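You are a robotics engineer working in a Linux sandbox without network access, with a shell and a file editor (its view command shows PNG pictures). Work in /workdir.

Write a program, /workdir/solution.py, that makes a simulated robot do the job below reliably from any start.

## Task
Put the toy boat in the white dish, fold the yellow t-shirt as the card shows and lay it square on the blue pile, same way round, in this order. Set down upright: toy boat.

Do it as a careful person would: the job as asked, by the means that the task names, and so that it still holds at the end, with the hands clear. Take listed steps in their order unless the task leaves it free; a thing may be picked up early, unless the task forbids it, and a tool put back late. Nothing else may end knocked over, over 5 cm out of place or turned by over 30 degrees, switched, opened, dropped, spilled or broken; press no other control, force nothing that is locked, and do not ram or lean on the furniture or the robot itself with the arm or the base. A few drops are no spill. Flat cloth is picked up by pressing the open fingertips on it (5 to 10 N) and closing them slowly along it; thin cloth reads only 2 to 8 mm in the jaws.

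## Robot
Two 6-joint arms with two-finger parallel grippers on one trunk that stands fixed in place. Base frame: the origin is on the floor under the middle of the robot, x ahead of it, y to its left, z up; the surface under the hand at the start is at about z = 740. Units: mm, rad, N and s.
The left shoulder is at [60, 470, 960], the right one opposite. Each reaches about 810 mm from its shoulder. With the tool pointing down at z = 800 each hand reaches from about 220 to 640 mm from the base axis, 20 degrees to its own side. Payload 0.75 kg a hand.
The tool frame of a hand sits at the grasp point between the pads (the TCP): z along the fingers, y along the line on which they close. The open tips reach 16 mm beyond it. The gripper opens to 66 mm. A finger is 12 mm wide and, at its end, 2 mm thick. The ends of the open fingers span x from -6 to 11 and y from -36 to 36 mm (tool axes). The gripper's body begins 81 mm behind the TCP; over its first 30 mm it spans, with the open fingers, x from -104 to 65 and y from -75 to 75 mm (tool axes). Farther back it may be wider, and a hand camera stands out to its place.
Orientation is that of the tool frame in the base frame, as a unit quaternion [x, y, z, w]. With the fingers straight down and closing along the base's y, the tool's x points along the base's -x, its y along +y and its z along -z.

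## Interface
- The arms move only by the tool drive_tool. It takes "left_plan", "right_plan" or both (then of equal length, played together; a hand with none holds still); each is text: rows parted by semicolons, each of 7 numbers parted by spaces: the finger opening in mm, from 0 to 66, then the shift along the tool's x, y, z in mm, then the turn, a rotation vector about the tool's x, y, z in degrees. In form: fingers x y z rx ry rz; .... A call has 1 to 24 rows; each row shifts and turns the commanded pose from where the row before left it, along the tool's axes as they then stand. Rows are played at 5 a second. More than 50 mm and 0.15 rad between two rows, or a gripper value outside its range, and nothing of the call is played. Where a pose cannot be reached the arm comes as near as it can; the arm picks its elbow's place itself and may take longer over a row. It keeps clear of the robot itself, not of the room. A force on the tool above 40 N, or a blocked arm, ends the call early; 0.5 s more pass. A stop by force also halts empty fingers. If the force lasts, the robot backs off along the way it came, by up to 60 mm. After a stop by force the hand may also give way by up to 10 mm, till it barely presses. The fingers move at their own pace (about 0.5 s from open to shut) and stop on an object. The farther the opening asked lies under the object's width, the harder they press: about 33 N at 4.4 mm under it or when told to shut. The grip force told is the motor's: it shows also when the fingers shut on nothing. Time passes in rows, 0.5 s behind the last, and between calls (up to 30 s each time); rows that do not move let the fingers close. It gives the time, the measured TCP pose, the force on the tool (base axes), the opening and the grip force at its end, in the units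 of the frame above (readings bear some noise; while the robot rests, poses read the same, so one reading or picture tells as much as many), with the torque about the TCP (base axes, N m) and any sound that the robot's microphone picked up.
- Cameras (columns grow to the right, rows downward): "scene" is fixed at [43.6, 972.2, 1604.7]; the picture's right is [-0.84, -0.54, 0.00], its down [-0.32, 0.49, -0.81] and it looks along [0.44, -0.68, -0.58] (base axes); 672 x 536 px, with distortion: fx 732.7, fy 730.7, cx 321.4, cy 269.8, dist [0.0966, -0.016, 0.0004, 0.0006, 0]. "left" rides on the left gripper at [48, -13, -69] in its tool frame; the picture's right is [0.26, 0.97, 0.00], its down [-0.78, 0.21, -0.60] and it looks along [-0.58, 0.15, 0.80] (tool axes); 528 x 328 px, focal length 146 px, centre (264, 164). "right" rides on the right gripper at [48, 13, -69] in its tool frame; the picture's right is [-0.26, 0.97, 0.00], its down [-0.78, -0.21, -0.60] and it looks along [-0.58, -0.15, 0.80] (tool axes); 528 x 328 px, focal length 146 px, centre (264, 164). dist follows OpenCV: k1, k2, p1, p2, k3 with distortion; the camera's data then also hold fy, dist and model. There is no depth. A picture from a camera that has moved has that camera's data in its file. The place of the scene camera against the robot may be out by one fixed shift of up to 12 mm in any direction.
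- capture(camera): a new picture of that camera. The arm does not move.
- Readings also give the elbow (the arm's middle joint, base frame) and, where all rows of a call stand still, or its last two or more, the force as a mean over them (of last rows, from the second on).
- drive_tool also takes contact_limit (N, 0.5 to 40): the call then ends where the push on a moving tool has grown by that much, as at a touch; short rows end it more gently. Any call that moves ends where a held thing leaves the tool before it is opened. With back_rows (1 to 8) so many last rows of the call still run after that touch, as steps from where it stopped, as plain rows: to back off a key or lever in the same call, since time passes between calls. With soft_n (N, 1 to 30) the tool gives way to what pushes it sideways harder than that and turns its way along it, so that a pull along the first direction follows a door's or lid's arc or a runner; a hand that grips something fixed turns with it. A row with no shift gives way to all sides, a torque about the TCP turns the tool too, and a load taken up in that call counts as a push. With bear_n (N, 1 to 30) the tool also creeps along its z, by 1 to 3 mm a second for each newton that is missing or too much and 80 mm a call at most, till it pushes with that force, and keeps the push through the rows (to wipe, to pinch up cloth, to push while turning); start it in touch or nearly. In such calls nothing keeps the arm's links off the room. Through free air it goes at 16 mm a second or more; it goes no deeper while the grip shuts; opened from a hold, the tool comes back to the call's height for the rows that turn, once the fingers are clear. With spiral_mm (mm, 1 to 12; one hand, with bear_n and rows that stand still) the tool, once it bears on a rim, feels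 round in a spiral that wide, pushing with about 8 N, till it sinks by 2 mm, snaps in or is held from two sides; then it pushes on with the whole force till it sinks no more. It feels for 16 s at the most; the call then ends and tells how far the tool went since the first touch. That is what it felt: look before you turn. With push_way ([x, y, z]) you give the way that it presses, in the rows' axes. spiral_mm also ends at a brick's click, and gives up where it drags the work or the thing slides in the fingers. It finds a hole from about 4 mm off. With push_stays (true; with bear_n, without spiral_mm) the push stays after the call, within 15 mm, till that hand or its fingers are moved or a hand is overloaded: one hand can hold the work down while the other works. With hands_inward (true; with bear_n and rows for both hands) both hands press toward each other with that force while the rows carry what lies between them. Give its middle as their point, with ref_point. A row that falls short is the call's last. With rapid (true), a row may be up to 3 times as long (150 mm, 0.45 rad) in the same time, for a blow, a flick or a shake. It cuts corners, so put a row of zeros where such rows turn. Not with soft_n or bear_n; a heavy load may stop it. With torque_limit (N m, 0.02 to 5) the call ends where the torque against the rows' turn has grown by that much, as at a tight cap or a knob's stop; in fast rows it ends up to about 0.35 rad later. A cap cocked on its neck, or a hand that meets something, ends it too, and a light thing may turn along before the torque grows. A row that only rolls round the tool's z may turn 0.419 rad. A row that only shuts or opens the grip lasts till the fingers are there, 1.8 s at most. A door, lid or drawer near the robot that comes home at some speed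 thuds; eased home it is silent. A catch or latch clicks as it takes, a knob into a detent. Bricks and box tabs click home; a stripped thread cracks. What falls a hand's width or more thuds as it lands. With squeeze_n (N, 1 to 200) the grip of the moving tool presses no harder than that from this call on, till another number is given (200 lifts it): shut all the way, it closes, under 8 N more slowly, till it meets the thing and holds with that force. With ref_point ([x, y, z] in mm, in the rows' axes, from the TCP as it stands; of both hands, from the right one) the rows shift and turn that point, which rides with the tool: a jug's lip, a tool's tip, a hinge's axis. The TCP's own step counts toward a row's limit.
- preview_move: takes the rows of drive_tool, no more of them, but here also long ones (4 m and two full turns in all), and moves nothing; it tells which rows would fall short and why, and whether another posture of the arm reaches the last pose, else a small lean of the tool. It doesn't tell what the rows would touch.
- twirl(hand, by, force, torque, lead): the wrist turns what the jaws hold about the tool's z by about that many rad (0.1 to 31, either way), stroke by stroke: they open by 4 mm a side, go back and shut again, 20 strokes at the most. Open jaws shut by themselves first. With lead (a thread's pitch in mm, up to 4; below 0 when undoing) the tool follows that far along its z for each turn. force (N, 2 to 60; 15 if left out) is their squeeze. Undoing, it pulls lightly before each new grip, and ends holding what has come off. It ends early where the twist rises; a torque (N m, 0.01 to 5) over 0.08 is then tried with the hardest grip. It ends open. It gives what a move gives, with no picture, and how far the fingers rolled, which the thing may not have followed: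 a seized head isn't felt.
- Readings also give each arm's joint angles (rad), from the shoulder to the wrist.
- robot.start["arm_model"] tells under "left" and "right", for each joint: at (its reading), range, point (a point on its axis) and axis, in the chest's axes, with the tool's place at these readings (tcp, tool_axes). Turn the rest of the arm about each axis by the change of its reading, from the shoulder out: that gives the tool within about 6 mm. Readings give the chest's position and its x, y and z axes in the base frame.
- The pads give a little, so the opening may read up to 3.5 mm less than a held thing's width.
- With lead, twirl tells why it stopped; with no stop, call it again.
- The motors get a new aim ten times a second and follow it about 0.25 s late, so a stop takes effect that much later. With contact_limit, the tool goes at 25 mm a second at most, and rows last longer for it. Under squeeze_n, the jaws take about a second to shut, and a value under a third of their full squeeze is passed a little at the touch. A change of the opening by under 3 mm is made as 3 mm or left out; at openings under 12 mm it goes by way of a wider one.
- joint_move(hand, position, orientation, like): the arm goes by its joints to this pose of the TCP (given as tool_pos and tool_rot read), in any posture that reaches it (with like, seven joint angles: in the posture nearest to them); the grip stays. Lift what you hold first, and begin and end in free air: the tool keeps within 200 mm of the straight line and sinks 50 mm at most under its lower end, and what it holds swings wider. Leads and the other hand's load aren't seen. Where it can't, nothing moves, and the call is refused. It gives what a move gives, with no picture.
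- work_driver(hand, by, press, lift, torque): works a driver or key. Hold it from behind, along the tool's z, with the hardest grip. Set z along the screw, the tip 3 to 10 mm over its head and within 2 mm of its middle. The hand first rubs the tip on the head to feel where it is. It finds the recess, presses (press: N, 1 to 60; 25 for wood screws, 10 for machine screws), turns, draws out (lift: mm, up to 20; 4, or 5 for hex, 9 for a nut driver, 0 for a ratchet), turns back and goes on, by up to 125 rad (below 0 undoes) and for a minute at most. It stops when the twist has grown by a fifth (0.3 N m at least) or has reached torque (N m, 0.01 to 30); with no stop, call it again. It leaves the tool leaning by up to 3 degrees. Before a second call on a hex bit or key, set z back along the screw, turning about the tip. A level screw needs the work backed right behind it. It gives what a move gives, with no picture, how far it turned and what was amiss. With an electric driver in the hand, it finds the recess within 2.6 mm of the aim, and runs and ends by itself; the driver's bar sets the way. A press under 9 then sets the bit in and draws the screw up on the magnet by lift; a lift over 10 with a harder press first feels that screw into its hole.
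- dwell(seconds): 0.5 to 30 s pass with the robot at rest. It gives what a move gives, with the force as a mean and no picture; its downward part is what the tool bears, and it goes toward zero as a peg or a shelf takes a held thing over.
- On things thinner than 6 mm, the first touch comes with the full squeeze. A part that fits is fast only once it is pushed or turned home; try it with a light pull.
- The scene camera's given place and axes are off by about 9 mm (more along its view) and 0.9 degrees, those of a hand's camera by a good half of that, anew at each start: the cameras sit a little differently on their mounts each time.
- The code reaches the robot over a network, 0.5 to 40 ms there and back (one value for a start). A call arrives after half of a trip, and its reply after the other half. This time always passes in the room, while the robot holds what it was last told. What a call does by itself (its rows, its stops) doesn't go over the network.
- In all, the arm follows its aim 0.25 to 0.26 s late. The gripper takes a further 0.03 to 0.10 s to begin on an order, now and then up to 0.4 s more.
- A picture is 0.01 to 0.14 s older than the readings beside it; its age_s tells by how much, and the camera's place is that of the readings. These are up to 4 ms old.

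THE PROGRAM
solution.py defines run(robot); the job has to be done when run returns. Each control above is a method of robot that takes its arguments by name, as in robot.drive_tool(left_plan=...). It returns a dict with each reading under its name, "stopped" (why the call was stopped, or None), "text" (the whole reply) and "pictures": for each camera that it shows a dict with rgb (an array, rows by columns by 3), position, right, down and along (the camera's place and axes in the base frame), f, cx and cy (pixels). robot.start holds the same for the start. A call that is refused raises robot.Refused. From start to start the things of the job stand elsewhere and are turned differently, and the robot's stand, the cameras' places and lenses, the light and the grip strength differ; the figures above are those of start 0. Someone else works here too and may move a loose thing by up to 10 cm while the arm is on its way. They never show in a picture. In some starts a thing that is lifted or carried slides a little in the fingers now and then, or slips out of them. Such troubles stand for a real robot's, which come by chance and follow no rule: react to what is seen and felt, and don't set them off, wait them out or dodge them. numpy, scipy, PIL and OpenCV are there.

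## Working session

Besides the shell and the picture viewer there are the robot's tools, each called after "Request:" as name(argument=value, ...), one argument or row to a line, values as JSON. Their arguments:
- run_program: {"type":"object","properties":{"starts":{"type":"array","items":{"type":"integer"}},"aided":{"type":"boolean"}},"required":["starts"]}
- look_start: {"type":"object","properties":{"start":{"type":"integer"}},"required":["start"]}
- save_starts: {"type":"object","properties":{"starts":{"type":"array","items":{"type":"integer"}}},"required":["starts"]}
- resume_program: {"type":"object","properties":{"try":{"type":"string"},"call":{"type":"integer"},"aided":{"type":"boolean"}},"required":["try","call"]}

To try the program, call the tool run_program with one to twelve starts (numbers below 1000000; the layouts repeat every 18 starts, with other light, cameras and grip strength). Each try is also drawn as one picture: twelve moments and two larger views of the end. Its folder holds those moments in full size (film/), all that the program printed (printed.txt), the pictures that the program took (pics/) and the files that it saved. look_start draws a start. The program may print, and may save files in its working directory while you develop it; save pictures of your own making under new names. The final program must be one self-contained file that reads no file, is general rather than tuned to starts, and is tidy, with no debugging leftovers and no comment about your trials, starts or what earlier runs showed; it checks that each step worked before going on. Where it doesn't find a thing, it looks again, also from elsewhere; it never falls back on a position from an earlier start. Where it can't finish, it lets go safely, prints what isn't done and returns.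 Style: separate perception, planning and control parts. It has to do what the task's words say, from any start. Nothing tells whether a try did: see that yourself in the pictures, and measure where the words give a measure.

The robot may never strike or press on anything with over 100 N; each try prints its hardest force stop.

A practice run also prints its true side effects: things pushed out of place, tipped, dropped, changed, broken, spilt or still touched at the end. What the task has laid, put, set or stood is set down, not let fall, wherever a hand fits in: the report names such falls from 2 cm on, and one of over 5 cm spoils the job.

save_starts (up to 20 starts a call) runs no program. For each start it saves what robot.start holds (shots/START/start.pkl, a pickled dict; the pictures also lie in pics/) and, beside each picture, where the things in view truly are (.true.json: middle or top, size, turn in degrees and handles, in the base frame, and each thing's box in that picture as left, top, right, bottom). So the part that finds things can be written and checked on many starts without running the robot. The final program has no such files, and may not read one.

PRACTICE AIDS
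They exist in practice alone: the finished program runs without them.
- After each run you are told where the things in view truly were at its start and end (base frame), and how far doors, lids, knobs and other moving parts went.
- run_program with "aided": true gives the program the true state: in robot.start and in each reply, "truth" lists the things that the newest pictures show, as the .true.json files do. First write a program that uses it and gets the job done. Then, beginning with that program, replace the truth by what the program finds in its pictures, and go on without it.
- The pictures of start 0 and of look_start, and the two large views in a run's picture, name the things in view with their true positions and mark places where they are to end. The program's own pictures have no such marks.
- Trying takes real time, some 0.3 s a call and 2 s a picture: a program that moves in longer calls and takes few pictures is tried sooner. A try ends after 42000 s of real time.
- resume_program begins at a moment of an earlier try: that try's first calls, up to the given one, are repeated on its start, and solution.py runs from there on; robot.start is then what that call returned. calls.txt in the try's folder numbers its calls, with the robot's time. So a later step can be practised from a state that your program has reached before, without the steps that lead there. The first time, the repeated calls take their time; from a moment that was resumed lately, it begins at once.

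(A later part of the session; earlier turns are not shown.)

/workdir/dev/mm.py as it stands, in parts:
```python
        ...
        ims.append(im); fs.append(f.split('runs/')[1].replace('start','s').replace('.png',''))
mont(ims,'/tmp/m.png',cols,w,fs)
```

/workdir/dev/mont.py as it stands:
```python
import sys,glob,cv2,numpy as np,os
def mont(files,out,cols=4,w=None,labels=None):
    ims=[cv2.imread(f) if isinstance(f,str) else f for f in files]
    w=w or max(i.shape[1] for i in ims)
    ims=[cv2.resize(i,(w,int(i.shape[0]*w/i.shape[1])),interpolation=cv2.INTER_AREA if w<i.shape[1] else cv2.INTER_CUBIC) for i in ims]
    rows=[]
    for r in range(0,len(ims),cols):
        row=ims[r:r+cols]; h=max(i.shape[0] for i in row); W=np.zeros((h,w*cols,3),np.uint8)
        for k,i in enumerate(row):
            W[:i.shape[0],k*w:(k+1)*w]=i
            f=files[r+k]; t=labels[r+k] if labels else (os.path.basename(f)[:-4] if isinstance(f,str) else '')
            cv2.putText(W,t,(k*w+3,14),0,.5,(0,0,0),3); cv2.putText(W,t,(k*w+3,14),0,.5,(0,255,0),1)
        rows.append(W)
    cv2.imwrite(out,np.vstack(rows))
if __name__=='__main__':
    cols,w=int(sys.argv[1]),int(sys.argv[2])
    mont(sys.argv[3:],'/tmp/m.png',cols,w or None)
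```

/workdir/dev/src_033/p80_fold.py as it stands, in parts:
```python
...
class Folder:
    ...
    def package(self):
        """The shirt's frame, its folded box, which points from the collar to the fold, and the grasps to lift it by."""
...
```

```bash
cd /workdir/dev; cat src/p50_plan.py src/p60_job.py
```

```text
# ======================================================================================
# Planning: poses of the hands
# ======================================================================================

CAMERA_MOUNT = np.array([48.0, 0.0, -69.0])
DISH_FLOOR, DISH_RIM, BOAT_TOP, HEAP_HEIGHT = 5.0, 22.0, 41.0, 85.0


def least_lean(hand, pose_at, most=1.65):
    """The first of the poses pose_at(lean) that the arm reaches, or None."""
    for lean in np.arange(0.0, most, 0.02):
        pose = pose_at(lean)
        if within_span(hand, pose):
            return pose if reachable(hand, pose) else None
    return None


def headroom(pose, room):
    """How far the gripper's body stays above the table, the pile, the dish with the boat, and the leaning card."""
    points = body_points(pose)
    card_face = TABLE_Z + 3 * (room.card.local(points)[:, 0] + room.card.size[0] / 2)
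    in_dish = room.dish.distance(points)
    floor = np.select([room.card.distance(points) < 0, room.pile.distance(points) < 8, in_dish < -15, in_dish < 8],
                      [card_face, PILE_TOP, TABLE_Z + BOAT_TOP, TABLE_Z + DISH_RIM], TABLE_Z)
    return (points[:, 2] - floor).min()


def finger_room(pose, room):
    """How far open fingertips on the table stay from the dish and the pile."""
    tips = tip_of(pose) + np.outer([-25, 0, 25], pose.R[:, 1])
    return min(thing.distance(tips).min() for thing in (room.dish, room.pile)) - 9 if tips[1, 2] < PILE_TOP - 10 else np.inf


def pinch_choices(room, hand, grasp, z):
    """(cost, pose) with both fingertips level; cheap ones are upright and close along the wanted direction."""
    tip, toward, closing = at_height(grasp.point, z), azimuth(hand, grasp.point), grasp.inward
    yaws, leans = np.meshgrid(closing + np.radians(np.arange(0, 360, 15)), np.arange(-0.6, 0.95, 0.06))
    askew = np.abs(wrap(yaws - toward))
    cost = 0.6 * wrap(2 * (yaws + np.pi / 2 - closing)) ** 2 / 4 + leans ** 2 + 0.01 * askew
    if grasp.facing is not None:
        cost[np.abs(wrap(yaws - grasp.facing)) > 1.2] = np.inf
    setback = np.moveaxis(direction(yaws) * np.sin(leans), 0, -1) * (WRIST_TO_TCP + TCP_TO_TIP)
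    cost[(norm(tip[:2] - SHOULDER[hand][:2] - setback) > WRIST_SPAN) | (askew > 2.1)] = np.inf
    choices = []
    for k in np.flatnonzero(np.isfinite(cost)):
        pose = tip_pose(tip, tool_axes(yaws.flat[k], leans.flat[k]))
        clear = min(headroom(pose, room), finger_room(pose, room)) if reachable(hand, pose) else 0.0
        if clear > 2:
            choices.append((cost.flat[k] + 0.05 * max(16 - clear, 0), pose))
    return sorted(choices, key=lambda choice: choice[0])


def pinch_poses(room, grasps, z, holding={}):
    """Poses for one or two hands that pinch, clear of each other and of a hand that is holding; or None."""
    choices = {hand: pinch_choices(room, hand, grasp, z) for hand, grasp in grasps.items()}
    if len(grasps) + len(holding) > 1:
        choices = {hand: own[:40] + own[40::4] for hand, own in choices.items()}
    choices.update({hand: [(0.0, pose)] for hand, pose in holding.items()})
    for choice in sorted(itertools.product(*choices.values()), key=lambda pair: sum(c[0] for c in pair)):
        poses = [pose for _, pose in choice]
        if len(poses) == 1 or hand_gap(*poses) > 16:
            return dict(zip(grasps, poses))
    return None


def eased(room, grasps, way):
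    """The grasps, each moved a little in a direction if that gives the hands much better poses."""
    def option(hand, by):
        grasp = grasps[hand]._replace(point=grasps[hand].point + direction(way) * by)
        return 0.015 * by + min((cost for cost, _ in pinch_choices(room, hand, grasp, TABLE_Z)[2:]), default=np.inf), grasp

    pairs = itertools.product(*([option(hand, by) for by in range(0, 49, 12)] for hand in HANDS))
    ranked = [{"left": left, "right": right} for (_, left), (_, right) in sorted(pairs, key=lambda pair: pair[0][0] + pair[1][0])]
    return next((pair for pair in ranked[:12] if pinch_poses(room, pair, TABLE_Z)), ranked[0])


def off_the_things(room, grasp):
    """The grasp moved into the cloth as far as it takes for the fingers to miss the pile and the dish."""
    for inset in np.arange(0.0, 61.0, 5.0):
        point = inside(grasp, inset).point
        if room.pile.distance(point) > 36 and room.dish.distance(point) > 24 and point[0] > 212:
            return inside(grasp, inset)
    return None


def inside(grasp, inset, turn=0.0):
    return grasp._replace(point=grasp.point + direction(grasp.inward) * inset, inward=grasp.inward + turn)


def view_pose(hand, target, distance, yaw=None):
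    """Has the hand's camera look at a point, from as steeply above as it can."""
    toward = azimuth(hand, target)

    def pose_at(lean):
        axes = tool_axes(toward if yaw is None else yaw, lean, toward)
        sight = axes @ unit([-0.07, 0.0, 1.0])
        return Pose(np.asarray(target, float) - sight * distance - axes @ CAMERA_MOUNT, axes)

    pose = least_lean(hand, pose_at, 1.2) or made_reachable(hand, pose_at(0.3))
    if pose is None:
        raise OutOfReach("a place can't be looked at")
    return pose


# ======================================================================================
# Planning: the boat
# ======================================================================================

NUDGE = 36.0
FOLDING_GROUND = [(200, -100), (450, 90), (570, 10), (650, -120), (680, -280), (400, -480), (200, -400)]

Berth = namedtuple("Berth", "centre z yaw cost")
Carry = namedtuple("Carry", "hand take stand")


def boat_grip(hand, tip, yaw, pitch):
    """A pose that closes across a hull lying along `yaw`, rolled only as far as the reach demands."""
    side = yaw + np.copysign(np.pi / 2, wrap(azimuth(hand, tip) - yaw))
    roll_axis = np.array([np.sin(side), -np.cos(side), 0.0])
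    return least_lean(hand, lambda roll: tip_pose(tip + UP * 20 * np.sin(roll),
                                                  from_rotvec(roll_axis * roll) @ tool_axes(yaw, pitch)), 0.6)


def plan_boat_carry(hand, boat, berths):
    """Poses to take the boat and to stand it in one of the berths, with the jaws as level as can be."""
    hold = np.array([-0.1 * boat.size[0], 0.0])
    best, best_cost = None, np.inf
    for flip, pitch in itertools.product((0, np.pi), np.arange(0.0, 0.8, 0.1)):
        take = boat_grip(hand, at_height(boat.world(hold), TABLE_Z + 5), boat.yaw + flip, pitch)
        if take is None or abs(wrap(boat.yaw + flip - azimuth(hand, boat.centre))) > 2.0:
            continue
        for berth, nod in itertools.product(berths, (0.0, -0.15, 0.15, -0.3, 0.3)):
            cost = take.R[2, 1] ** 2 + 0.1 * pitch ** 2 + nod ** 2 + berth.cost
            if cost < best_cost:
                tip = at_height(berth.centre + turned(hold, berth.yaw - flip), berth.z + 5 + 20 * abs(nod))
                stand = boat_grip(hand, tip, berth.yaw, pitch + nod)
                if stand is not None and cost + stand.R[2, 1] ** 2 < best_cost:
                    best, best_cost = Carry(hand, take, stand), cost + stand.R[2, 1] ** 2
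    return best


def plan_boat(room, shirt, boat):
    """Straight into the dish if one hand can do that well, else first to where the other takes over."""
    nearest = nearest_hand(room.dish.centre)
    direct = plan_boat_carry(nearest, boat, dish_berths(nearest, room.dish))
    if direct is not None and abs(direct.take.R[2, 1]) < 0.2:
        return direct
    return plan_boat_carry(other(nearest), boat, handover_berths(other(nearest), room, shirt, boat)) or direct


def dish_berths(hand, dish):
    return [Berth(dish.centre, TABLE_Z + DISH_FLOOR, azimuth(hand, dish.centre) + off, 0.02 * abs(off))
            for off in (0, -0.3, 0.3, -0.6, 0.6)]


def handover_berths(hand, room, shirt, boat):
    """Free spots on the table where the other hand can take the boat over and go on to the dish."""
    taker, spots = other(hand), ROOM.xy[::5, ::5].reshape(-1, 2)
    heap = ROOM.depth(shirt)
    free = np.minimum.reduce([room.dish.distance(spots), room.pile.distance(spots), -ROOM.sample(heap, spots),
                              room.card.distance(spots) - 40, ROOM.sample(ROOM.depth(ROOM.fill(room.table)), spots)])
    reach = np.maximum(*(norm(spots - SHOULDER[h][:2]) for h in HANDS))
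    over_heap = (ROOM.sample(heap, np.linspace(spots, room.dish.centre, 8)) > 0).mean(axis=0)
    way = norm(spots - boat.centre) + norm(spots - room.dish.centre)
    cost = (np.maximum(reach - 600, 0) + 6 * np.maximum(45 - free, 0) + 0.5 * way + 400 * over_heap) / 1000
    berths = []
    for index in np.argsort(cost)[:12]:
        spot = spots[index]
        lean = max(norm(spot - SHOULDER[taker][:2]) - 560, 0) / 220
        for yaw in np.radians(np.arange(-45, 46, 15)):
            roll = lean * np.sin(yaw - azimuth(taker, spot))
            berths.append(Berth(spot, TABLE_Z, yaw, cost[index] + roll ** 2))
    return berths


def plan_dish_nudge(room, shirt, boat):
    """How shut fingers slide a dish that is in the way of the folding a little aside: (hand, first, last); or None.

    They draw it by its far wall from inside, or else push the middle of a side.
    """
    ground, table, heap = (ROOM.depth(mask) for mask in (ROOM.fill(FOLDING_GROUND), ROOM.fill(room.table), shirt))

    def clearance(dish):
        return -ROOM.sample(ground, along_sides(dish, 0)).max()

    def free(points):
        return min(*(thing.distance(points).min() for thing in (room.pile, room.card, boat)),
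                   ROOM.sample(table, points).min() - 10, 10 - ROOM.sample(heap, points).max())

    dish, hand = room.dish, nearest_hand(room.dish.centre)
    best, best_score = None, clearance(dish) + 10 if clearance(dish) < 50 else np.inf
    for spoke, wall in itertools.product(np.mgrid[-1:2, -1:2].reshape(2, -1).T * (DISH_SIZE / 2 - DISH_CORNER), (1, -1)):
        way = turned(unit(spoke), dish.yaw)
        place, touch = dish._replace(centre=dish.centre + way * NUDGE), wall * (norm(spoke) + DISH_CORNER - 2) - 7
        tips = at_height(dish.centre + np.outer([touch - 20, touch + NUDGE + 6], way), TABLE_Z + 12)
        poses = [least_lean(hand, lambda lean: tip_pose(tip, tool_axes(azimuth(hand, tip), lean)), 0.75) for tip in tips]
        if (None in poses or wall < 0 and spoke.all() or free(tips) < 20 or norm(place.centre - SHOULDER[hand][:2]) > 730
                or free(along_sides(place, 0)) < min(free(along_sides(dish, 0)), 12)):
            continue
        if clearance(place) + wall > best_score:
            best, best_score = (hand, *poses), clearance(place) + wall
    return best


def obstacle_heights(room, shirt):
    """How high a carried boat has to be over each cell of the ROOM grid."""
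    heights = np.zeros(ROOM.shape)
    for near, height in ((room.dish.distance(ROOM.xy) < 55, DISH_RIM),
                         (room.pile.distance(ROOM.xy) < 55, PILE_TOP - TABLE_Z + 8),
                         (ROOM.depth(shirt) > -35, HEAP_HEIGHT)):
        heights[near] = np.maximum(heights[near], height)
    return heights


def low_route(start, end, heights):
    """Points from start to end, as (x, y, lift), that go round high things rather than over them."""
    best, best_cost = None, np.inf
    share = np.linspace(0, 1, int(norm(end - start) / 30) + 3)
    for bulge in np.arange(-120, 121, 15):
        points = start + np.outer(share, end - start) + np.outer(np.sin(np.pi * share), left_of(unit(end - start))) * bulge
        lift = ndimage.maximum_filter1d(ROOM.sample(heights, points), 3) + 16
        cost = lift.sum() + abs(bulge)
        if cost < best_cost:
            best, best_cost = np.column_stack([points, lift]), cost
    return best


# ======================================================================================
# The job: looking round
# ======================================================================================

# x, distance to the hand's own side, z, then yaw, lean and its azimuth in degrees inward
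SURVEY_VIEWS = [(330, 170, 1090, 0, 8, 0), (400, 170, 1090, 10, 35, 10), (340, 160, 960, -30, 35, -5),
                (460, 190, 970, 45, 25, 50), (400, 320, 1100, 55, 35, 60), (310, 290, 990, 85, 25, 40),
                (400, 350, 950, 15, 35, 45), (340, 410, 1110, 0, 15, 0), (450, 250, 1060, -25, 25, 10),
                (250, 170, 1070, 10, 0, 0)]
SURVEY_SHIFTS = [(0, 0, 0), (35, 50, 30), (20, -50, 60)]
TRAVEL_STEP = 75.0


def survey_pose(hand, view):
    x, side, z, *angles = view
    yaw, lean, toward = np.radians(angles)
    return Pose(np.array([x, -MIRROR[hand] * side, z], float),
                tool_axes(MIRROR[hand] * yaw, lean, MIRROR[hand] * toward))


def parked(hand):
    return survey_pose(hand, (330, 370, 1000, 15, 0, 0))


class Bench:
    """The robot at its table: arms, cameras and what stands where."""

    def __init__(self, robot):
        self.arms = Arms(robot)
        self.eyes = self.room = None
        self.busy = set()

    def survey(self):
        """Calibrates arms and cameras on a round of pictures, and finds the things in them."""
        arms = self.arms
        for hand in HANDS:
            arms.anchor(hand, survey_pose(hand, SURVEY_VIEWS[0]))
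        for shift in SURVEY_SHIFTS:
            shots = []
            for view in SURVEY_VIEWS:
                arms.go({hand: moved(survey_pose(hand, view), np.array(shift)) for hand in HANDS})
                shots += [arms.capture(hand) for hand in HANDS]
            matches = Matches(shots)
            errors, agreeing = calibrate(matches)
            if agreeing >= 200:
                arms.set_offsets({hand: errors[hand][:6] for hand in HANDS})
                self.eyes = Eyes(arms, shots, errors)
                self.dump = (shots, errors, matches.points())  #DBG
                self.room = find_room(shots, matches.points())
                if self.room is not None:
                    return shots
        raise Trouble("the table, the card, the pile or the dish can't be made out")

    def travel(self, poses, grips={}):
        """Takes empty hands to new poses, high enough over the things; the other hand makes room."""
        arms, poses = self.arms, dict(poses)
        for hand in list(poses):
            if other(hand) not in set(poses) | self.busy and norm(arms.goal[other(hand)].p - poses[hand].p) < 420:
                poses[other(hand)] = parked(other(hand))
        for hand in arms.adrift & set(poses):
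            arms.move(Leg({hand: moved(arms.goal[hand], UP * max(TABLE_Z + 150 - arms.goal[hand].p[2], 0))}))
            arms.anchor(hand, arms.goal[hand])
        try:
            self._hop(poses, grips)
        except OutOfReach:
            self._hop({hand: parked(hand) for hand in poses}, {})
            self._hop(poses, grips)

    def _hop(self, poses, grips):
        arms, legs = self.arms, []
        for share in (0.15, 0.85):
            via = {}
            for hand, pose in poses.items():
                between = blend(arms.goal[hand], pose, share)
                floor = TABLE_Z + min(125, 30 + 0.6 * norm((pose.p - arms.goal[hand].p)[:2]))
                via[hand] = moved(between, UP * max(floor - between.p[2], 0))
            legs.append(Leg(via, grips if share > 0.5 else {}, TRAVEL_STEP))
        arms.move(*legs, Leg(poses, step=40), Leg())

    def look(self, targets, distance, yaw=None):
        """One picture for each hand and its target."""
        self.travel({hand: view_pose(hand, target, distance, yaw) for hand, target in targets.items()},
                    dict.fromkeys(targets, OPEN))
        return [self.eyes.shoot(hand) for hand in targets]

    def withdraw(self):
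        self.travel({hand: parked(hand) for hand in HANDS}, dict.fromkeys(HANDS, OPEN))


# ======================================================================================
# The job: the boat
# ======================================================================================

SEARCH_SPOTS = [(450, -250), (450, 0), (450, 250), (560, -350), (600, -100), (600, 200), (300, -150), (400, -500)]


class BoatJob:
    """Stands the boat in the dish; where one hand can't reach both, the other takes over on the way."""

    def __init__(self, bench, shots):
        self.bench, self.arms = bench, bench.arms
        self.shirt = find_yellow(shots, bench.room, TABLE_Z + 25)
        boat = find_boat(shots, BENCH)
        self.near = boat.centre if boat else np.array(SEARCH_SPOTS[0])
        self.nudged = False

    def locate(self, name, find, near, distance):
        """Measures a thing from close above; if it isn't near, looks all over the table for it."""
        spots, target, close = iter([near, *np.array(SEARCH_SPOTS)]), near, True
        for _ in range(14):
            shots = self.bench.look({nearest_hand(target): at_height(target, DECK_Z)}, distance if close else 380)
            thing = find(shots, Grid.around(target, 150, 1.25) if close else BENCH)
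            if thing and close and norm(thing.centre - target) < 40:
                return thing
            target, close = thing.centre if thing else next(spots, None), thing is not None
            if target is None:
                break
        raise Trouble(f"the {name} can't be found")

    def locate_dish(self):
        room = self.bench.room
        dish = self.locate("dish", lambda shots, grid: find_dish(shots, grid, [room.card, room.pile]), room.dish.centre, 290)
        print('dish', dish, DBG.R.truth.get('white dish', {}).get('centre'))  #DBG
        self.bench.room = room._replace(dish=dish)

    def locate_boat(self):
        boat = self.locate("boat", find_boat, self.near, 220)
        print('boat', boat, DBG.R.truth.get('toy boat', {}).get('centre'))  #DBG
        self.near = boat.centre
        return boat

    def nudge_dish(self, hand, first, last):
        arms = self.arms
        self.bench.travel({hand: moved(first, UP * 45)}, {hand: 30.0})
        if rim_shows(self.bench.eyes.shoot(hand), self.bench.room.dish):
            arms.move(Leg({hand: moved(first, UP * 8)}, {hand: SHUT}, step=12))
            arms.settle([hand])
            arms.move(Leg({hand: first}), Leg({hand: last}, step=7))
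            print('nudged', tip_of(first), tip_of(last), arms.tip(hand) - tip_of(last), arms.force[hand])  #DBG
            arms.move(Leg({hand: moved(blend(last, first, 0.4), UP * 50)}, step=15))
            self.nudged = True

    def take(self, hand, pose):
        arms = self.arms
        self.bench.travel({hand: moved(pose, UP * 40)}, {hand: 52.0})
        arms.move(Leg({hand: moved(pose, UP * 6)}, step=20))
        arms.settle([hand])
        arms.move(Leg({hand: pose}), Leg(grips={hand: SHUT}), squeeze_n=20)
        print('grip', arms.opening[hand], arms.tip(hand) - tip_of(pose))  #DBG
        if arms.opening[hand] < 12:
            raise Mishap("the fingers missed the boat")

    def bring(self, hand, start, end):
        """Carries the boat low over the table, to just above where it is to stand."""
        route = low_route(tip_of(start)[:2], tip_of(end)[:2], obstacle_heights(self.bench.room, self.shirt))
        joints = np.linspace(inverse(hand, start), inverse(hand, end), len(route))
        held = self.arms.move(*(Leg({hand: tip_pose([x, y, TABLE_Z + 8 + lift], forward(hand, q).R)}, step=35)
                                for q, (x, y, lift) in zip(joints, route)), Leg())
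        self.near = self.arms.tip(hand)[:2]
        if not held or self.arms.opening[hand] < 12:
            raise Mishap("the boat slipped or the move was cut short")

    def set_down(self, hand, pose):
        arms = self.arms
        arms.move(Leg({hand: moved(pose, UP * 12)}, step=20))
        arms.settle([hand])
        arms.move(Leg({hand: moved(pose, -UP * 2)}, step=7), Leg())
        print('down', arms.opening[hand], arms.tip(hand) - tip_of(pose), arms.force[hand])  #DBG

    def let_go(self, hand):
        """Opens the fingers, once whatever they still hold is down."""
        arms = self.arms
        if 12 < arms.opening[hand] < 45 and arms.tip(hand)[2] > TABLE_Z + 30:
            arms.move(Leg({hand: moved(arms.goal[hand], UP * (TABLE_Z + 10 - arms.tip(hand)[2]))}, step=8), contact_limit=6)
        arms.move(Leg(grips={hand: 46.0}), Leg(), Leg({hand: moved(arms.goal[hand], UP * 70)}, step=25), squeeze_n=200)

    def carry(self, hand, take, stand):
        dish = self.bench.room.dish
        self.take(hand, take)
        self.bring(hand, take, stand)
        if dish.distance(tip_of(stand)) < 0 and not rim_shows(self.bench.eyes.shoot(hand), dish):
            print("The dish has been moved.")
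            self.bring(hand, stand, take)
            stand = take
        self.set_down(hand, stand)

    def check(self):
        self.locate_dish()
        boat = self.locate_boat()
        if self.bench.room.dish.distance(boat.centre) > 0:
            raise Trouble("it is seen beside it")
        if not isinstance(boat, UprightBoat):
            raise Trouble("it looks tipped over")

    def run(self):
        for _ in range(10):
            self.locate_dish()
            boat, room = self.locate_boat(), self.bench.room
            if room.dish.distance(boat.corners()).max() < -3:
                return
            nudge = None if self.nudged else plan_dish_nudge(room, self.shirt, boat)
            if nudge:
                self.nudge_dish(*nudge)
                continue
            plan = plan_boat(room, self.shirt, boat)
            if plan is None:
                raise Trouble("the boat or the dish is out of reach")
            try:
                self.carry(*plan)
            except Mishap as mishap:
                print("Trying again:", mishap)
            self.let_go(plan.hand)
        raise Trouble("the boat is not in the dish")
```

```bash
cd /workdir; ls runs | grep ^033; for s in 87 79 88 84; do d=$(ls -d runs/033*start$s*); echo == $d; grep -E "^package|fold held|hanging|true up|  lay|^laid|^pile|over|  size|^hem |pushed" $d/out.txt | cut -c1-260; ls $d | tr '\n' ' '; done
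```

```text
033_start71
033_start73
033_start74
033_start76
033_start78
033_start79
033_start80
033_start81
033_start83
033_start84
033_start87
033_start88
== runs/033_start87
hem fit - None print 328.0
hem fit F Frame(centre=array([ 50.7, -50.2]), yaw=np.float64(-0.018856730008918247)) print 0.0
hem [416.2  56.2] [408.7 -66.9]
package Box(centre=array([ 381.6, -158.8]), yaw=np.float64(0.3944185217030087), size=array([209.8, 190.3])) -9.6 [array([213.5,  54.4]), array([214.6, -87.5])]
pile Box(centre=array([353.6, 343.5]), yaw=np.float64(-0.23290464576480482), size=array([218.8, 180.2])) [357.0, 343.0, 771.0] -103.0
pushed [ -0. -62.] [-1.6  3.2 -4.9] [ 6.6  1.  -5.4]
pile Box(centre=array([339.6, 290.1]), yaw=np.float64(-0.25743410366710084), size=array([216.8, 177.9])) [342.0, 288.0, 771.0] -105.0
fold held {'left': 7.8, 'right': 5.9}
hanging {'left': 7.8, 'right': 5.9}
  true up {'left': array([1.1, 2.4, 0.8]), 'right': array([-2.7,  2.4,  0.9])}
[217 t=267.5 r=1663] over [[472.0, 285.0, 860.0], [474.0, 188.0, 885.0], [461.0, 233.0, 883.0], [475.0, 275.0, 955.0]] [506.0, 282.0, 848.0] [ 505.9  324.9 1029.3] [ 464.5  182.  1030.6] [7.6, 4.3]
  lay [ 3.4  1.2 -8.6] [-0.7  0.1 -5.7]
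  lay [ 2.   0.9 -2.4] [-0.7 -0.7 -3.4]
  lay [ 3.4  2.1 -0.1] [-3.1 -1.7  0.4]
  lay [6.8 2.4 4. ] [-6.7 -1.1 -0.5]
laid (array([1.1, 2.3, 0.3]), 7.8) (array([-0.8,  1. ,  1.6]), 4.1)
  size [-14.8  -0.7] edges [  5.3   1.9  -5.9 -16.7] sides -21.734877 5.348232 neck [65.  58.6] [ 59.3  67.    4.7  61.  232.6]
pushed [-0.1 55.2] [-4.8 -3.7 -6.1] [ 4.3 -7.1 -6.3]
pile Box(centre=array([359.4, 346.9]), yaw=np.float64(-0.1977424716819791), size=array([236.8, 193.6])) [356.0, 341.0, 771.0] -101.0
bench.pkl calls.log calls.txt film film.png m_01tips.png m_03hem.png m_05flat.png m_06fold.png m_07fold.png m_08fold.png m_09fold.png m_11package.png m_13pile.png m_sa.png m_sb.png m_sc.png m_st.png out.txt pics printed.txt s_01tips.pkl s_03hem.pkl s_05flat.pkl s_06fold.pkl s_07fold.pkl s_08fold.pkl s_09fold.pkl s_11package.pkl s_13pile.pkl s_sa.pkl s_sb.pkl s_sc.pkl s_st.pkl solution.py texts.log v_02stretch.png v_04hem.png v_10hemdown.png v_12over.png == runs/033_start79
hem fit - None print 456.0
hem fit F Frame(centre=array([ 74.1, -40.7]), yaw=np.float64(0.03137573048996512)) print 0.0
hem [416.3  58. ] [413.2 -68. ]
package Box(centre=array([ 365.8, -153.7]), yaw=np.float64(0.26542537508512165), size=array([207. , 202.2])) -11.0 [array([222.6,  57. ]), array([212. , -86.1])]
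pile Box(centre=array([392.1, 376.1]), yaw=np.float64(-0.28485965633201255), size=array([220.3, 181.4])) [396.0, 371.0, 771.0] -107.0
pushed [  -0. -102.] [-2.1  3.7 -8. ] [ 7.6  1.2 -6.7]
pile Box(centre=array([364.9, 288.2]), yaw=np.float64(-0.30643016421451336), size=array([217.2, 178.6])) [367.0, 282.0, 771.0] -109.0
fold held {'left': 7.0, 'right': 5.8}
hanging {'left': 7.0, 'right': 5.8}
  true up {'left': array([ 0.7, -2.5,  1.4]), 'right': array([-4.9, -1.4, -4.2])}
  true up {'left': array([ 1.5, -0.1, -3.2]), 'right': array([-2.9,  1.3,  4.1])}
  true up {'left': array([ 2.3,  0.1, -0.9]), 'right': array([-4.6,  1. , -4. ])}
[242 t=305.8 r=1967] over [[513.0, 274.0, 849.0], [476.0, 217.0, 880.0], [484.0, 212.0, 957.0], [511.0, 272.0, 960.0]] [527.0, 276.0, 869.0] [ 540.   314.4 1035.5] [ 485.9  173.4 1027.8] [7.0, 5.4]
  lay [ 7.  -1.3 -7.3] [ 1.1 -1.   7.1]
  lay [ 6.   0.4 -3.3] [-2.4 -3.6 -0.2]
  lay [ 5.3  1.8 -1.5] [-3.8 -4.4 -1.6]
  lay [7.8 1.5 3.8] [-1.2 -4.8  0.3]
laid (array([ 0.8,  0.9, -0.7]), 7.0) (array([-1.1, -4.8,  0.1]), 5.4)
  size [-9.5 15.1] edges [  7.4 -16.5   7.5   6.8] sides -13.122758 10.560721 neck False [60.5 65.9 26.5 39.3  inf]
pushed [-0.6 92. ] [-3.6 -1.8 -7. ] [ 5.7 -8.1 -6. ]
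pile Box(centre=array([381.7, 382.1]), yaw=np.float64(-0.30580393299906455), size=array([219.9, 203.4])) [399.0, 374.0, 771.0] -105.0
bench.pkl calls.log calls.txt film film.png m_01tips.png m_03hem.png m_05flat.png m_06fold.png m_07fold.png m_08fold.png m_09fold.png m_11package.png m_13pile.png m_sa.png m_sb.png m_sc.png m_st.png out.txt pics printed.txt s_01tips.pkl s_03hem.pkl s_05flat.pkl s_06fold.pkl s_07fold.pkl s_08fold.pkl s_09fold.pkl s_11package.pkl s_13pile.pkl s_sa.pkl s_sb.pkl s_sc.pkl s_st.pkl solution.py texts.log v_02stretch.png v_04hem.png v_10hemdown.png v_12over.png == runs/033_start88
hem fit - None print 468.0
hem fit S Frame(centre=array([  30.6, -237.4]), yaw=np.float64(0.23222018478783601)) print 24.0
hem [411.1  56.8] [411.2 -53.2]
package Box(centre=array([ 345.3, -156.3]), yaw=np.float64(0.42518940021540214), size=array([210.2, 183.3])) -5.1 [array([195.5,  56.1]), array([206.7, -79.1])]
pile Box(centre=array([336.6, 275.1]), yaw=np.float64(0.09847644418893403), size=array([218.7, 179.9])) [345.0, 276.0, 771.0] -83.0
pushed [ -0. -58.] [-5.4  4.7 -3.5] [-5.1  3.3  3. ]
pile Box(centre=array([340.8, 226.6]), yaw=np.float64(0.05901244258680817), size=array([217. , 177.6])) [348.0, 226.0, 771.0] -87.0
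fold held {'left': 6.8, 'right': 8.6}
hanging {'left': 6.5, 'right': 8.6}
  true up {'left': array([2.4, 2.1, 5.8]), 'right': array([-9.4,  0.6, -0.7])}
  true up {'left': array([5.3, 1.5, 0.2]), 'right': array([-8.1,  2. ,  0.6])}
[229 t=286.6 r=1831] over [[460.0, 263.0, 870.0], [477.0, 207.0, 874.0], [459.0, 222.0, 978.0], [462.0, 290.0, 944.0]] [499.0, 252.0, 853.0] [ 486.7  307.1 1010.7] [ 481.6  166.1 1022.3] [6.5, 7.8]
  lay [ 6.8  2.4 -0.2] [-5.2 -1.1  3.3]
  lay [ 8.5  5.6 -6.9] [-5.7 -2.6  3. ]
  lay [ 7.9  6.8 -0.7] [-4.8 -1.1  7.9]
  lay [9.  4.7 5.5] [-3.1 -2.5  7.6]
laid (array([ 1.4, -0.5, -0.1]), 6.5) (array([-5.7, -7.9, -4.6]), 8.1)
  size [-11.3  -3.5] edges [  5.4 -42.  -10.7  28.6] sides -27.79261 13.428394 neck [64.2  6.9] [ 45.3 168.   87.4  21.3  63. ]
pushed [-1.3 48.7] [ -5.6  -1.  -10.2] [ 6.2 -9.2 -5.5]
pile Box(centre=array([297. , 285.4]), yaw=np.float64(0.29421664110794454), size=array([219.8, 187.2])) [325.0, 276.0, 771.0] -83.0
pile Box(centre=array([296.3, 285.6]), yaw=np.float64(0.2984937237680658), size=array([219. , 186.6])) [325.0, 276.0, 771.0] -83.0
bench.pkl calls.log calls.txt film film.png m_01tips.png m_03hem.png m_05flat.png m_06fold.png m_07fold.png m_08fold.png m_09fold.png m_11package.png m_13pile.png m_sa.png m_sb.png m_sc.png m_st.png out.txt pics printed.txt s_01tips.pkl s_03hem.pkl s_05flat.pkl s_06fold.pkl s_07fold.pkl s_08fold.pkl s_09fold.pkl s_11package.pkl s_13pile.pkl s_sa.pkl s_sb.pkl s_sc.pkl s_st.pkl solution.py texts.log v_02stretch.png v_04hem.png v_10hemdown.png v_12over.png == runs/033_start84
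hem fit - None print 512.0
hem fit F Frame(centre=array([ 100.7, -243. ]), yaw=np.float64(0.3388378861618542)) print 20.0
hem [419.4  61.9] [416.2 -56.4]
package Box(centre=array([ 365.3, -156. ]), yaw=np.float64(0.4249035954082551), size=array([194.6, 194.8])) 3.7 [array([218.6,  53.5]), array([219.1, -74.4])]
pile Box(centre=array([306.4, 234.1]), yaw=np.float64(0.08758240272580141), size=array([218.4, 179.4])) [313.0, 236.0, 771.0] -85.0
fold held {'left': 6.2, 'right': 8.0}
hanging {'left': 6.2, 'right': 8.0}
  true up {'left': array([4.1, 1.5, 2.2]), 'right': array([-4.7,  0.4, -3.9])}
  true up {'left': array([4.1, 1.5, 0.4]), 'right': array([-3.9,  0.3, -2. ])}
[217 t=270.4 r=1750] over [[442.0, 290.0, 856.0], [446.0, 246.0, 873.0], [467.0, 199.0, 974.0], [487.0, 216.0, 915.0]] [481.0, 247.0, 863.0] [ 458.   315.2 1033.9] [ 461.9  179.  1032.2] [6.0, 7.5]
  lay [5.4 1.8 0.3] [-1.7 -0.5  5.4]
  lay [ 6.8  4.3 -4.7] [-3.1 -4.4  0.9]
  lay [6.9 7.7 0.9] [-3.9 -5.   0.8]
  lay [6.  6.6 0.2] [ 1.7 -2.5  4.8]
laid (array([ 2.1,  2.1, -0.8]), 6.0) (array([ 0.9, -1.7, -1.1]), 7.5)
  size [-25.7  -9. ] edges [ -3.7 -24.9  -6.3  -1.8] sides -12.596054 2.9617333 neck [58.1 -8.6] [102.9  99.7  63.5  15.   10.6]
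bench.pkl calls.log calls.txt film film.png m_01tips.png m_03hem.png m_05flat.png m_06fold.png m_07fold.png m_08fold.png m_09fold.png m_11package.png m_13pile.png m_sa.png m_sb.png m_sc.png m_st.png out.txt pics printed.txt s_01tips.pkl s_03hem.pkl s_05flat.pkl s_06fold.pkl s_07fold.pkl s_08fold.pkl s_09fold.pkl s_11package.pkl s_13pile.pkl s_sa.pkl s_sb.pkl s_sc.pkl s_st.pkl solution.py texts.log v_02stretch.png v_04hem.png v_10hemdown.png v_12over.png 
```

```bash
cd /workdir; cat dev/mm.py; python3 - <<'E'
import cv2,numpy as np,glob
rows=[]
for s in (87,79,88,84,80,81):
    ims=[]
    d=f'runs/033_start{s}'
    for pat in ('m_*package.png','v_*over.png','m_*pile.png'):
        f=sorted(glob.glob(d+'/'+pat))[-1]; im=cv2.imread(f)
        if 'over' in pat:
            pass
        h=300; im=cv2.resize(im,(int(im.shape[1]*h/im.shape[0]),h)); cv2.putText(im,str(s),(5,20),0,0.7,(0,0,255),2); ims.append(im)
    rows.append(np.hstack(ims))
w=max(r.shape[1] for r in rows)
cv2.imwrite('/tmp/m.png',np.vstack([np.pad(r,((0,0),(0,w-r.shape[1]),(0,0))) for r in rows]))
E
```

```text
import sys,cv2,glob,os
sys.path.insert(0,'/workdir/dev')
from mont import mont
cols,w,x0=int(sys.argv[1]),int(sys.argv[2]),int(sys.argv[3]); fs=[];ims=[]
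for a in sys.argv[4:]:
    for f in sorted(glob.glob('/workdir/runs/'+a),key=lambda f:(os.path.dirname(f),os.path.getmtime(f))):
        im=cv2.imread(f); n=os.path.basename(f)
        im=im[:,x0:] if n.startswith('m_') else im[100:480,250:672] if n.startswith('v_') else im
        ims.append(im); fs.append(f.split('runs/')[1].replace('start','s').replace('.png',''))
mont(ims,'/tmp/m.png',cols,w,fs)
```

View /tmp/m.png

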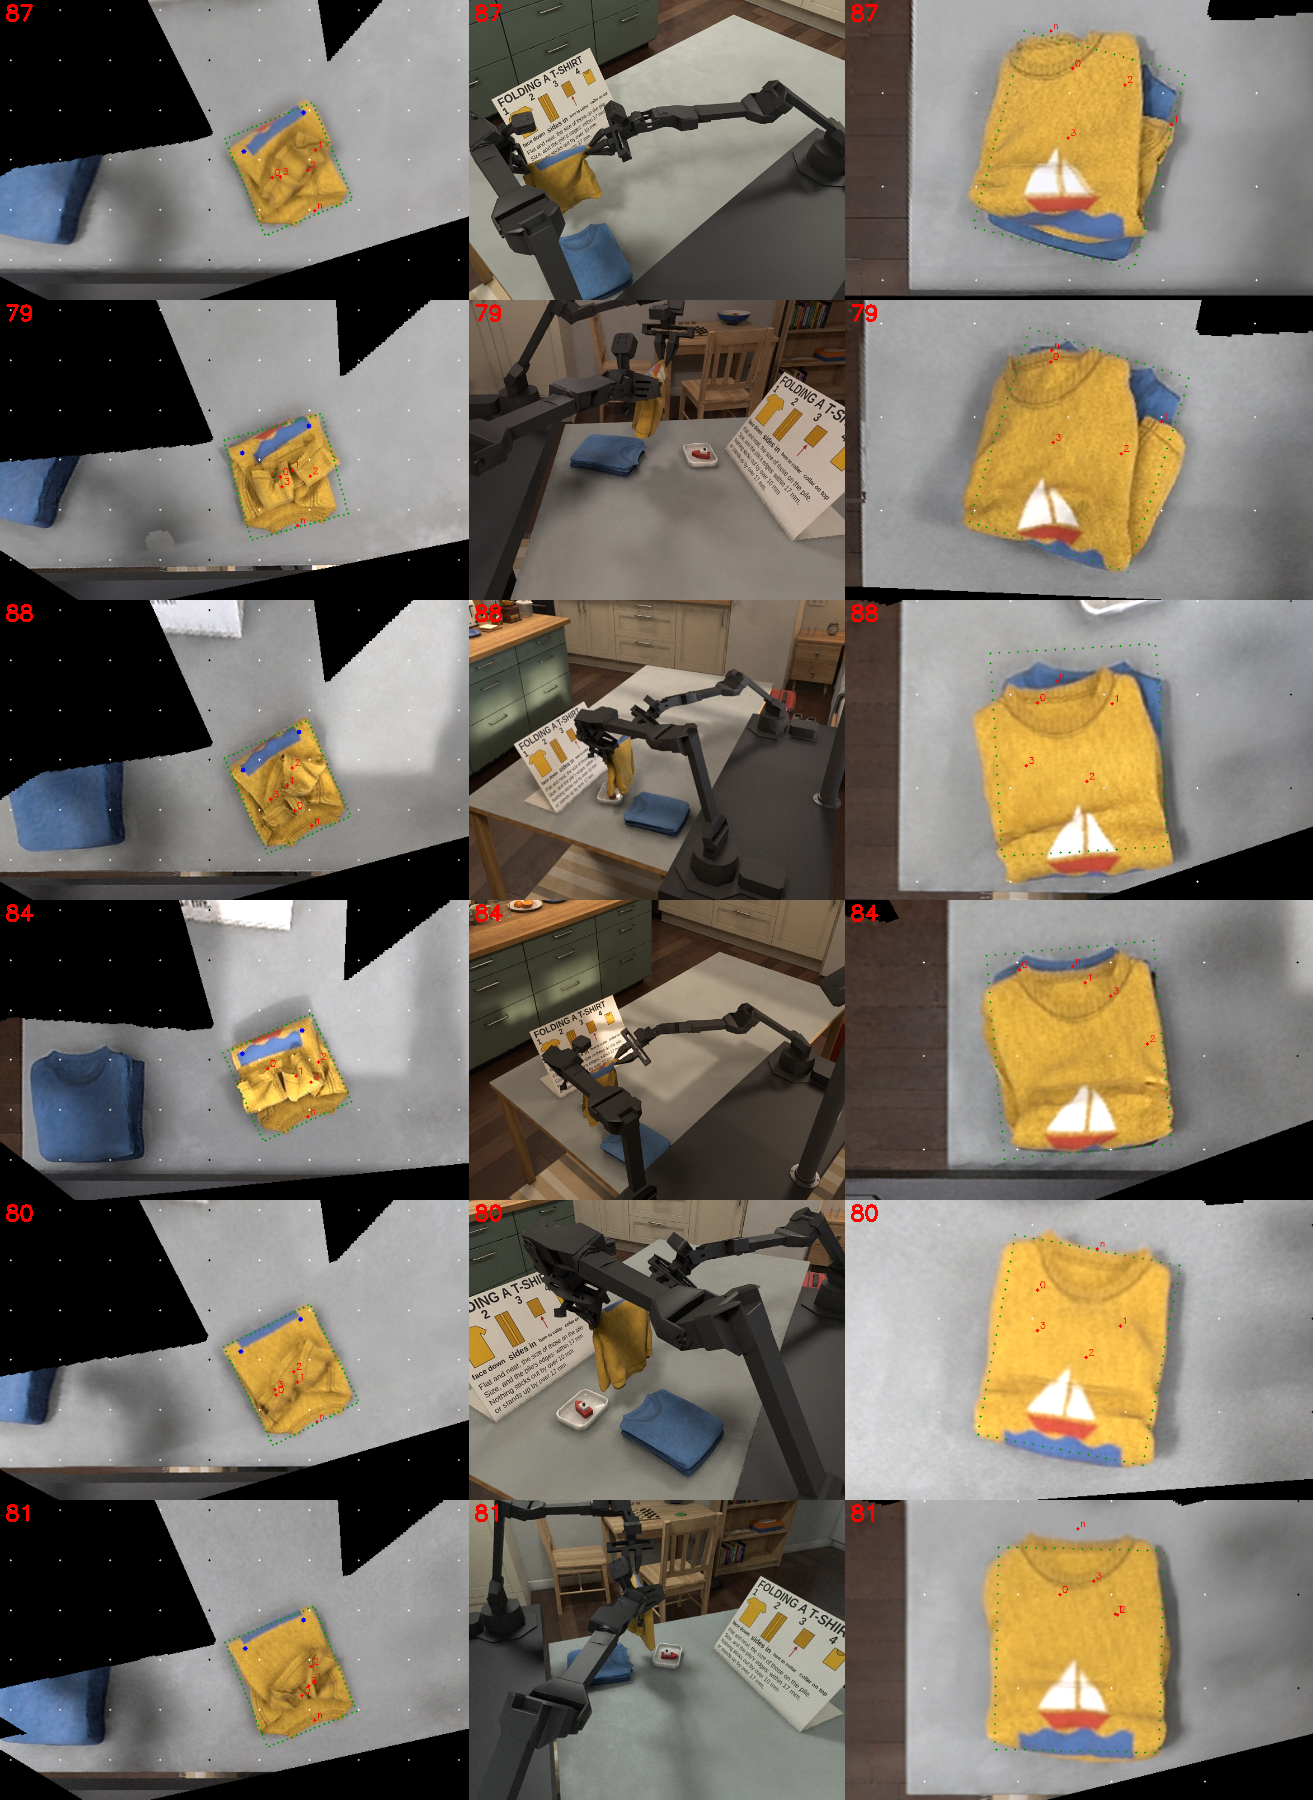

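```bash
cd /workdir; python3 - <<'E'
import cv2,numpy as np,glob
rows=[]
for s in (87,79,88,84,71):
    ims=[]
    d=f'runs/033_start{s}'
    for f in sorted(glob.glob(d+'/m_*fold.png'))[-3:]+sorted(glob.glob(d+'/m_*package.png')):
        im=cv2.imread(f)[20:400,230:530]
        im=cv2.resize(im,None,fx=1.1,fy=1.1); cv2.putText(im,str(s),(5,20),0,0.7,(0,0,255),2); ims.append(im[:360])
    rows.append(np.hstack(ims))
w=max(r.shape[1] for r in rows)
cv2.imwrite('/tmp/m.png',np.vstack([np.pad(r,((0,0),(0,w-r.shape[1]),(0,0))) for r in rows]))
E
```

```text
(no output)
```

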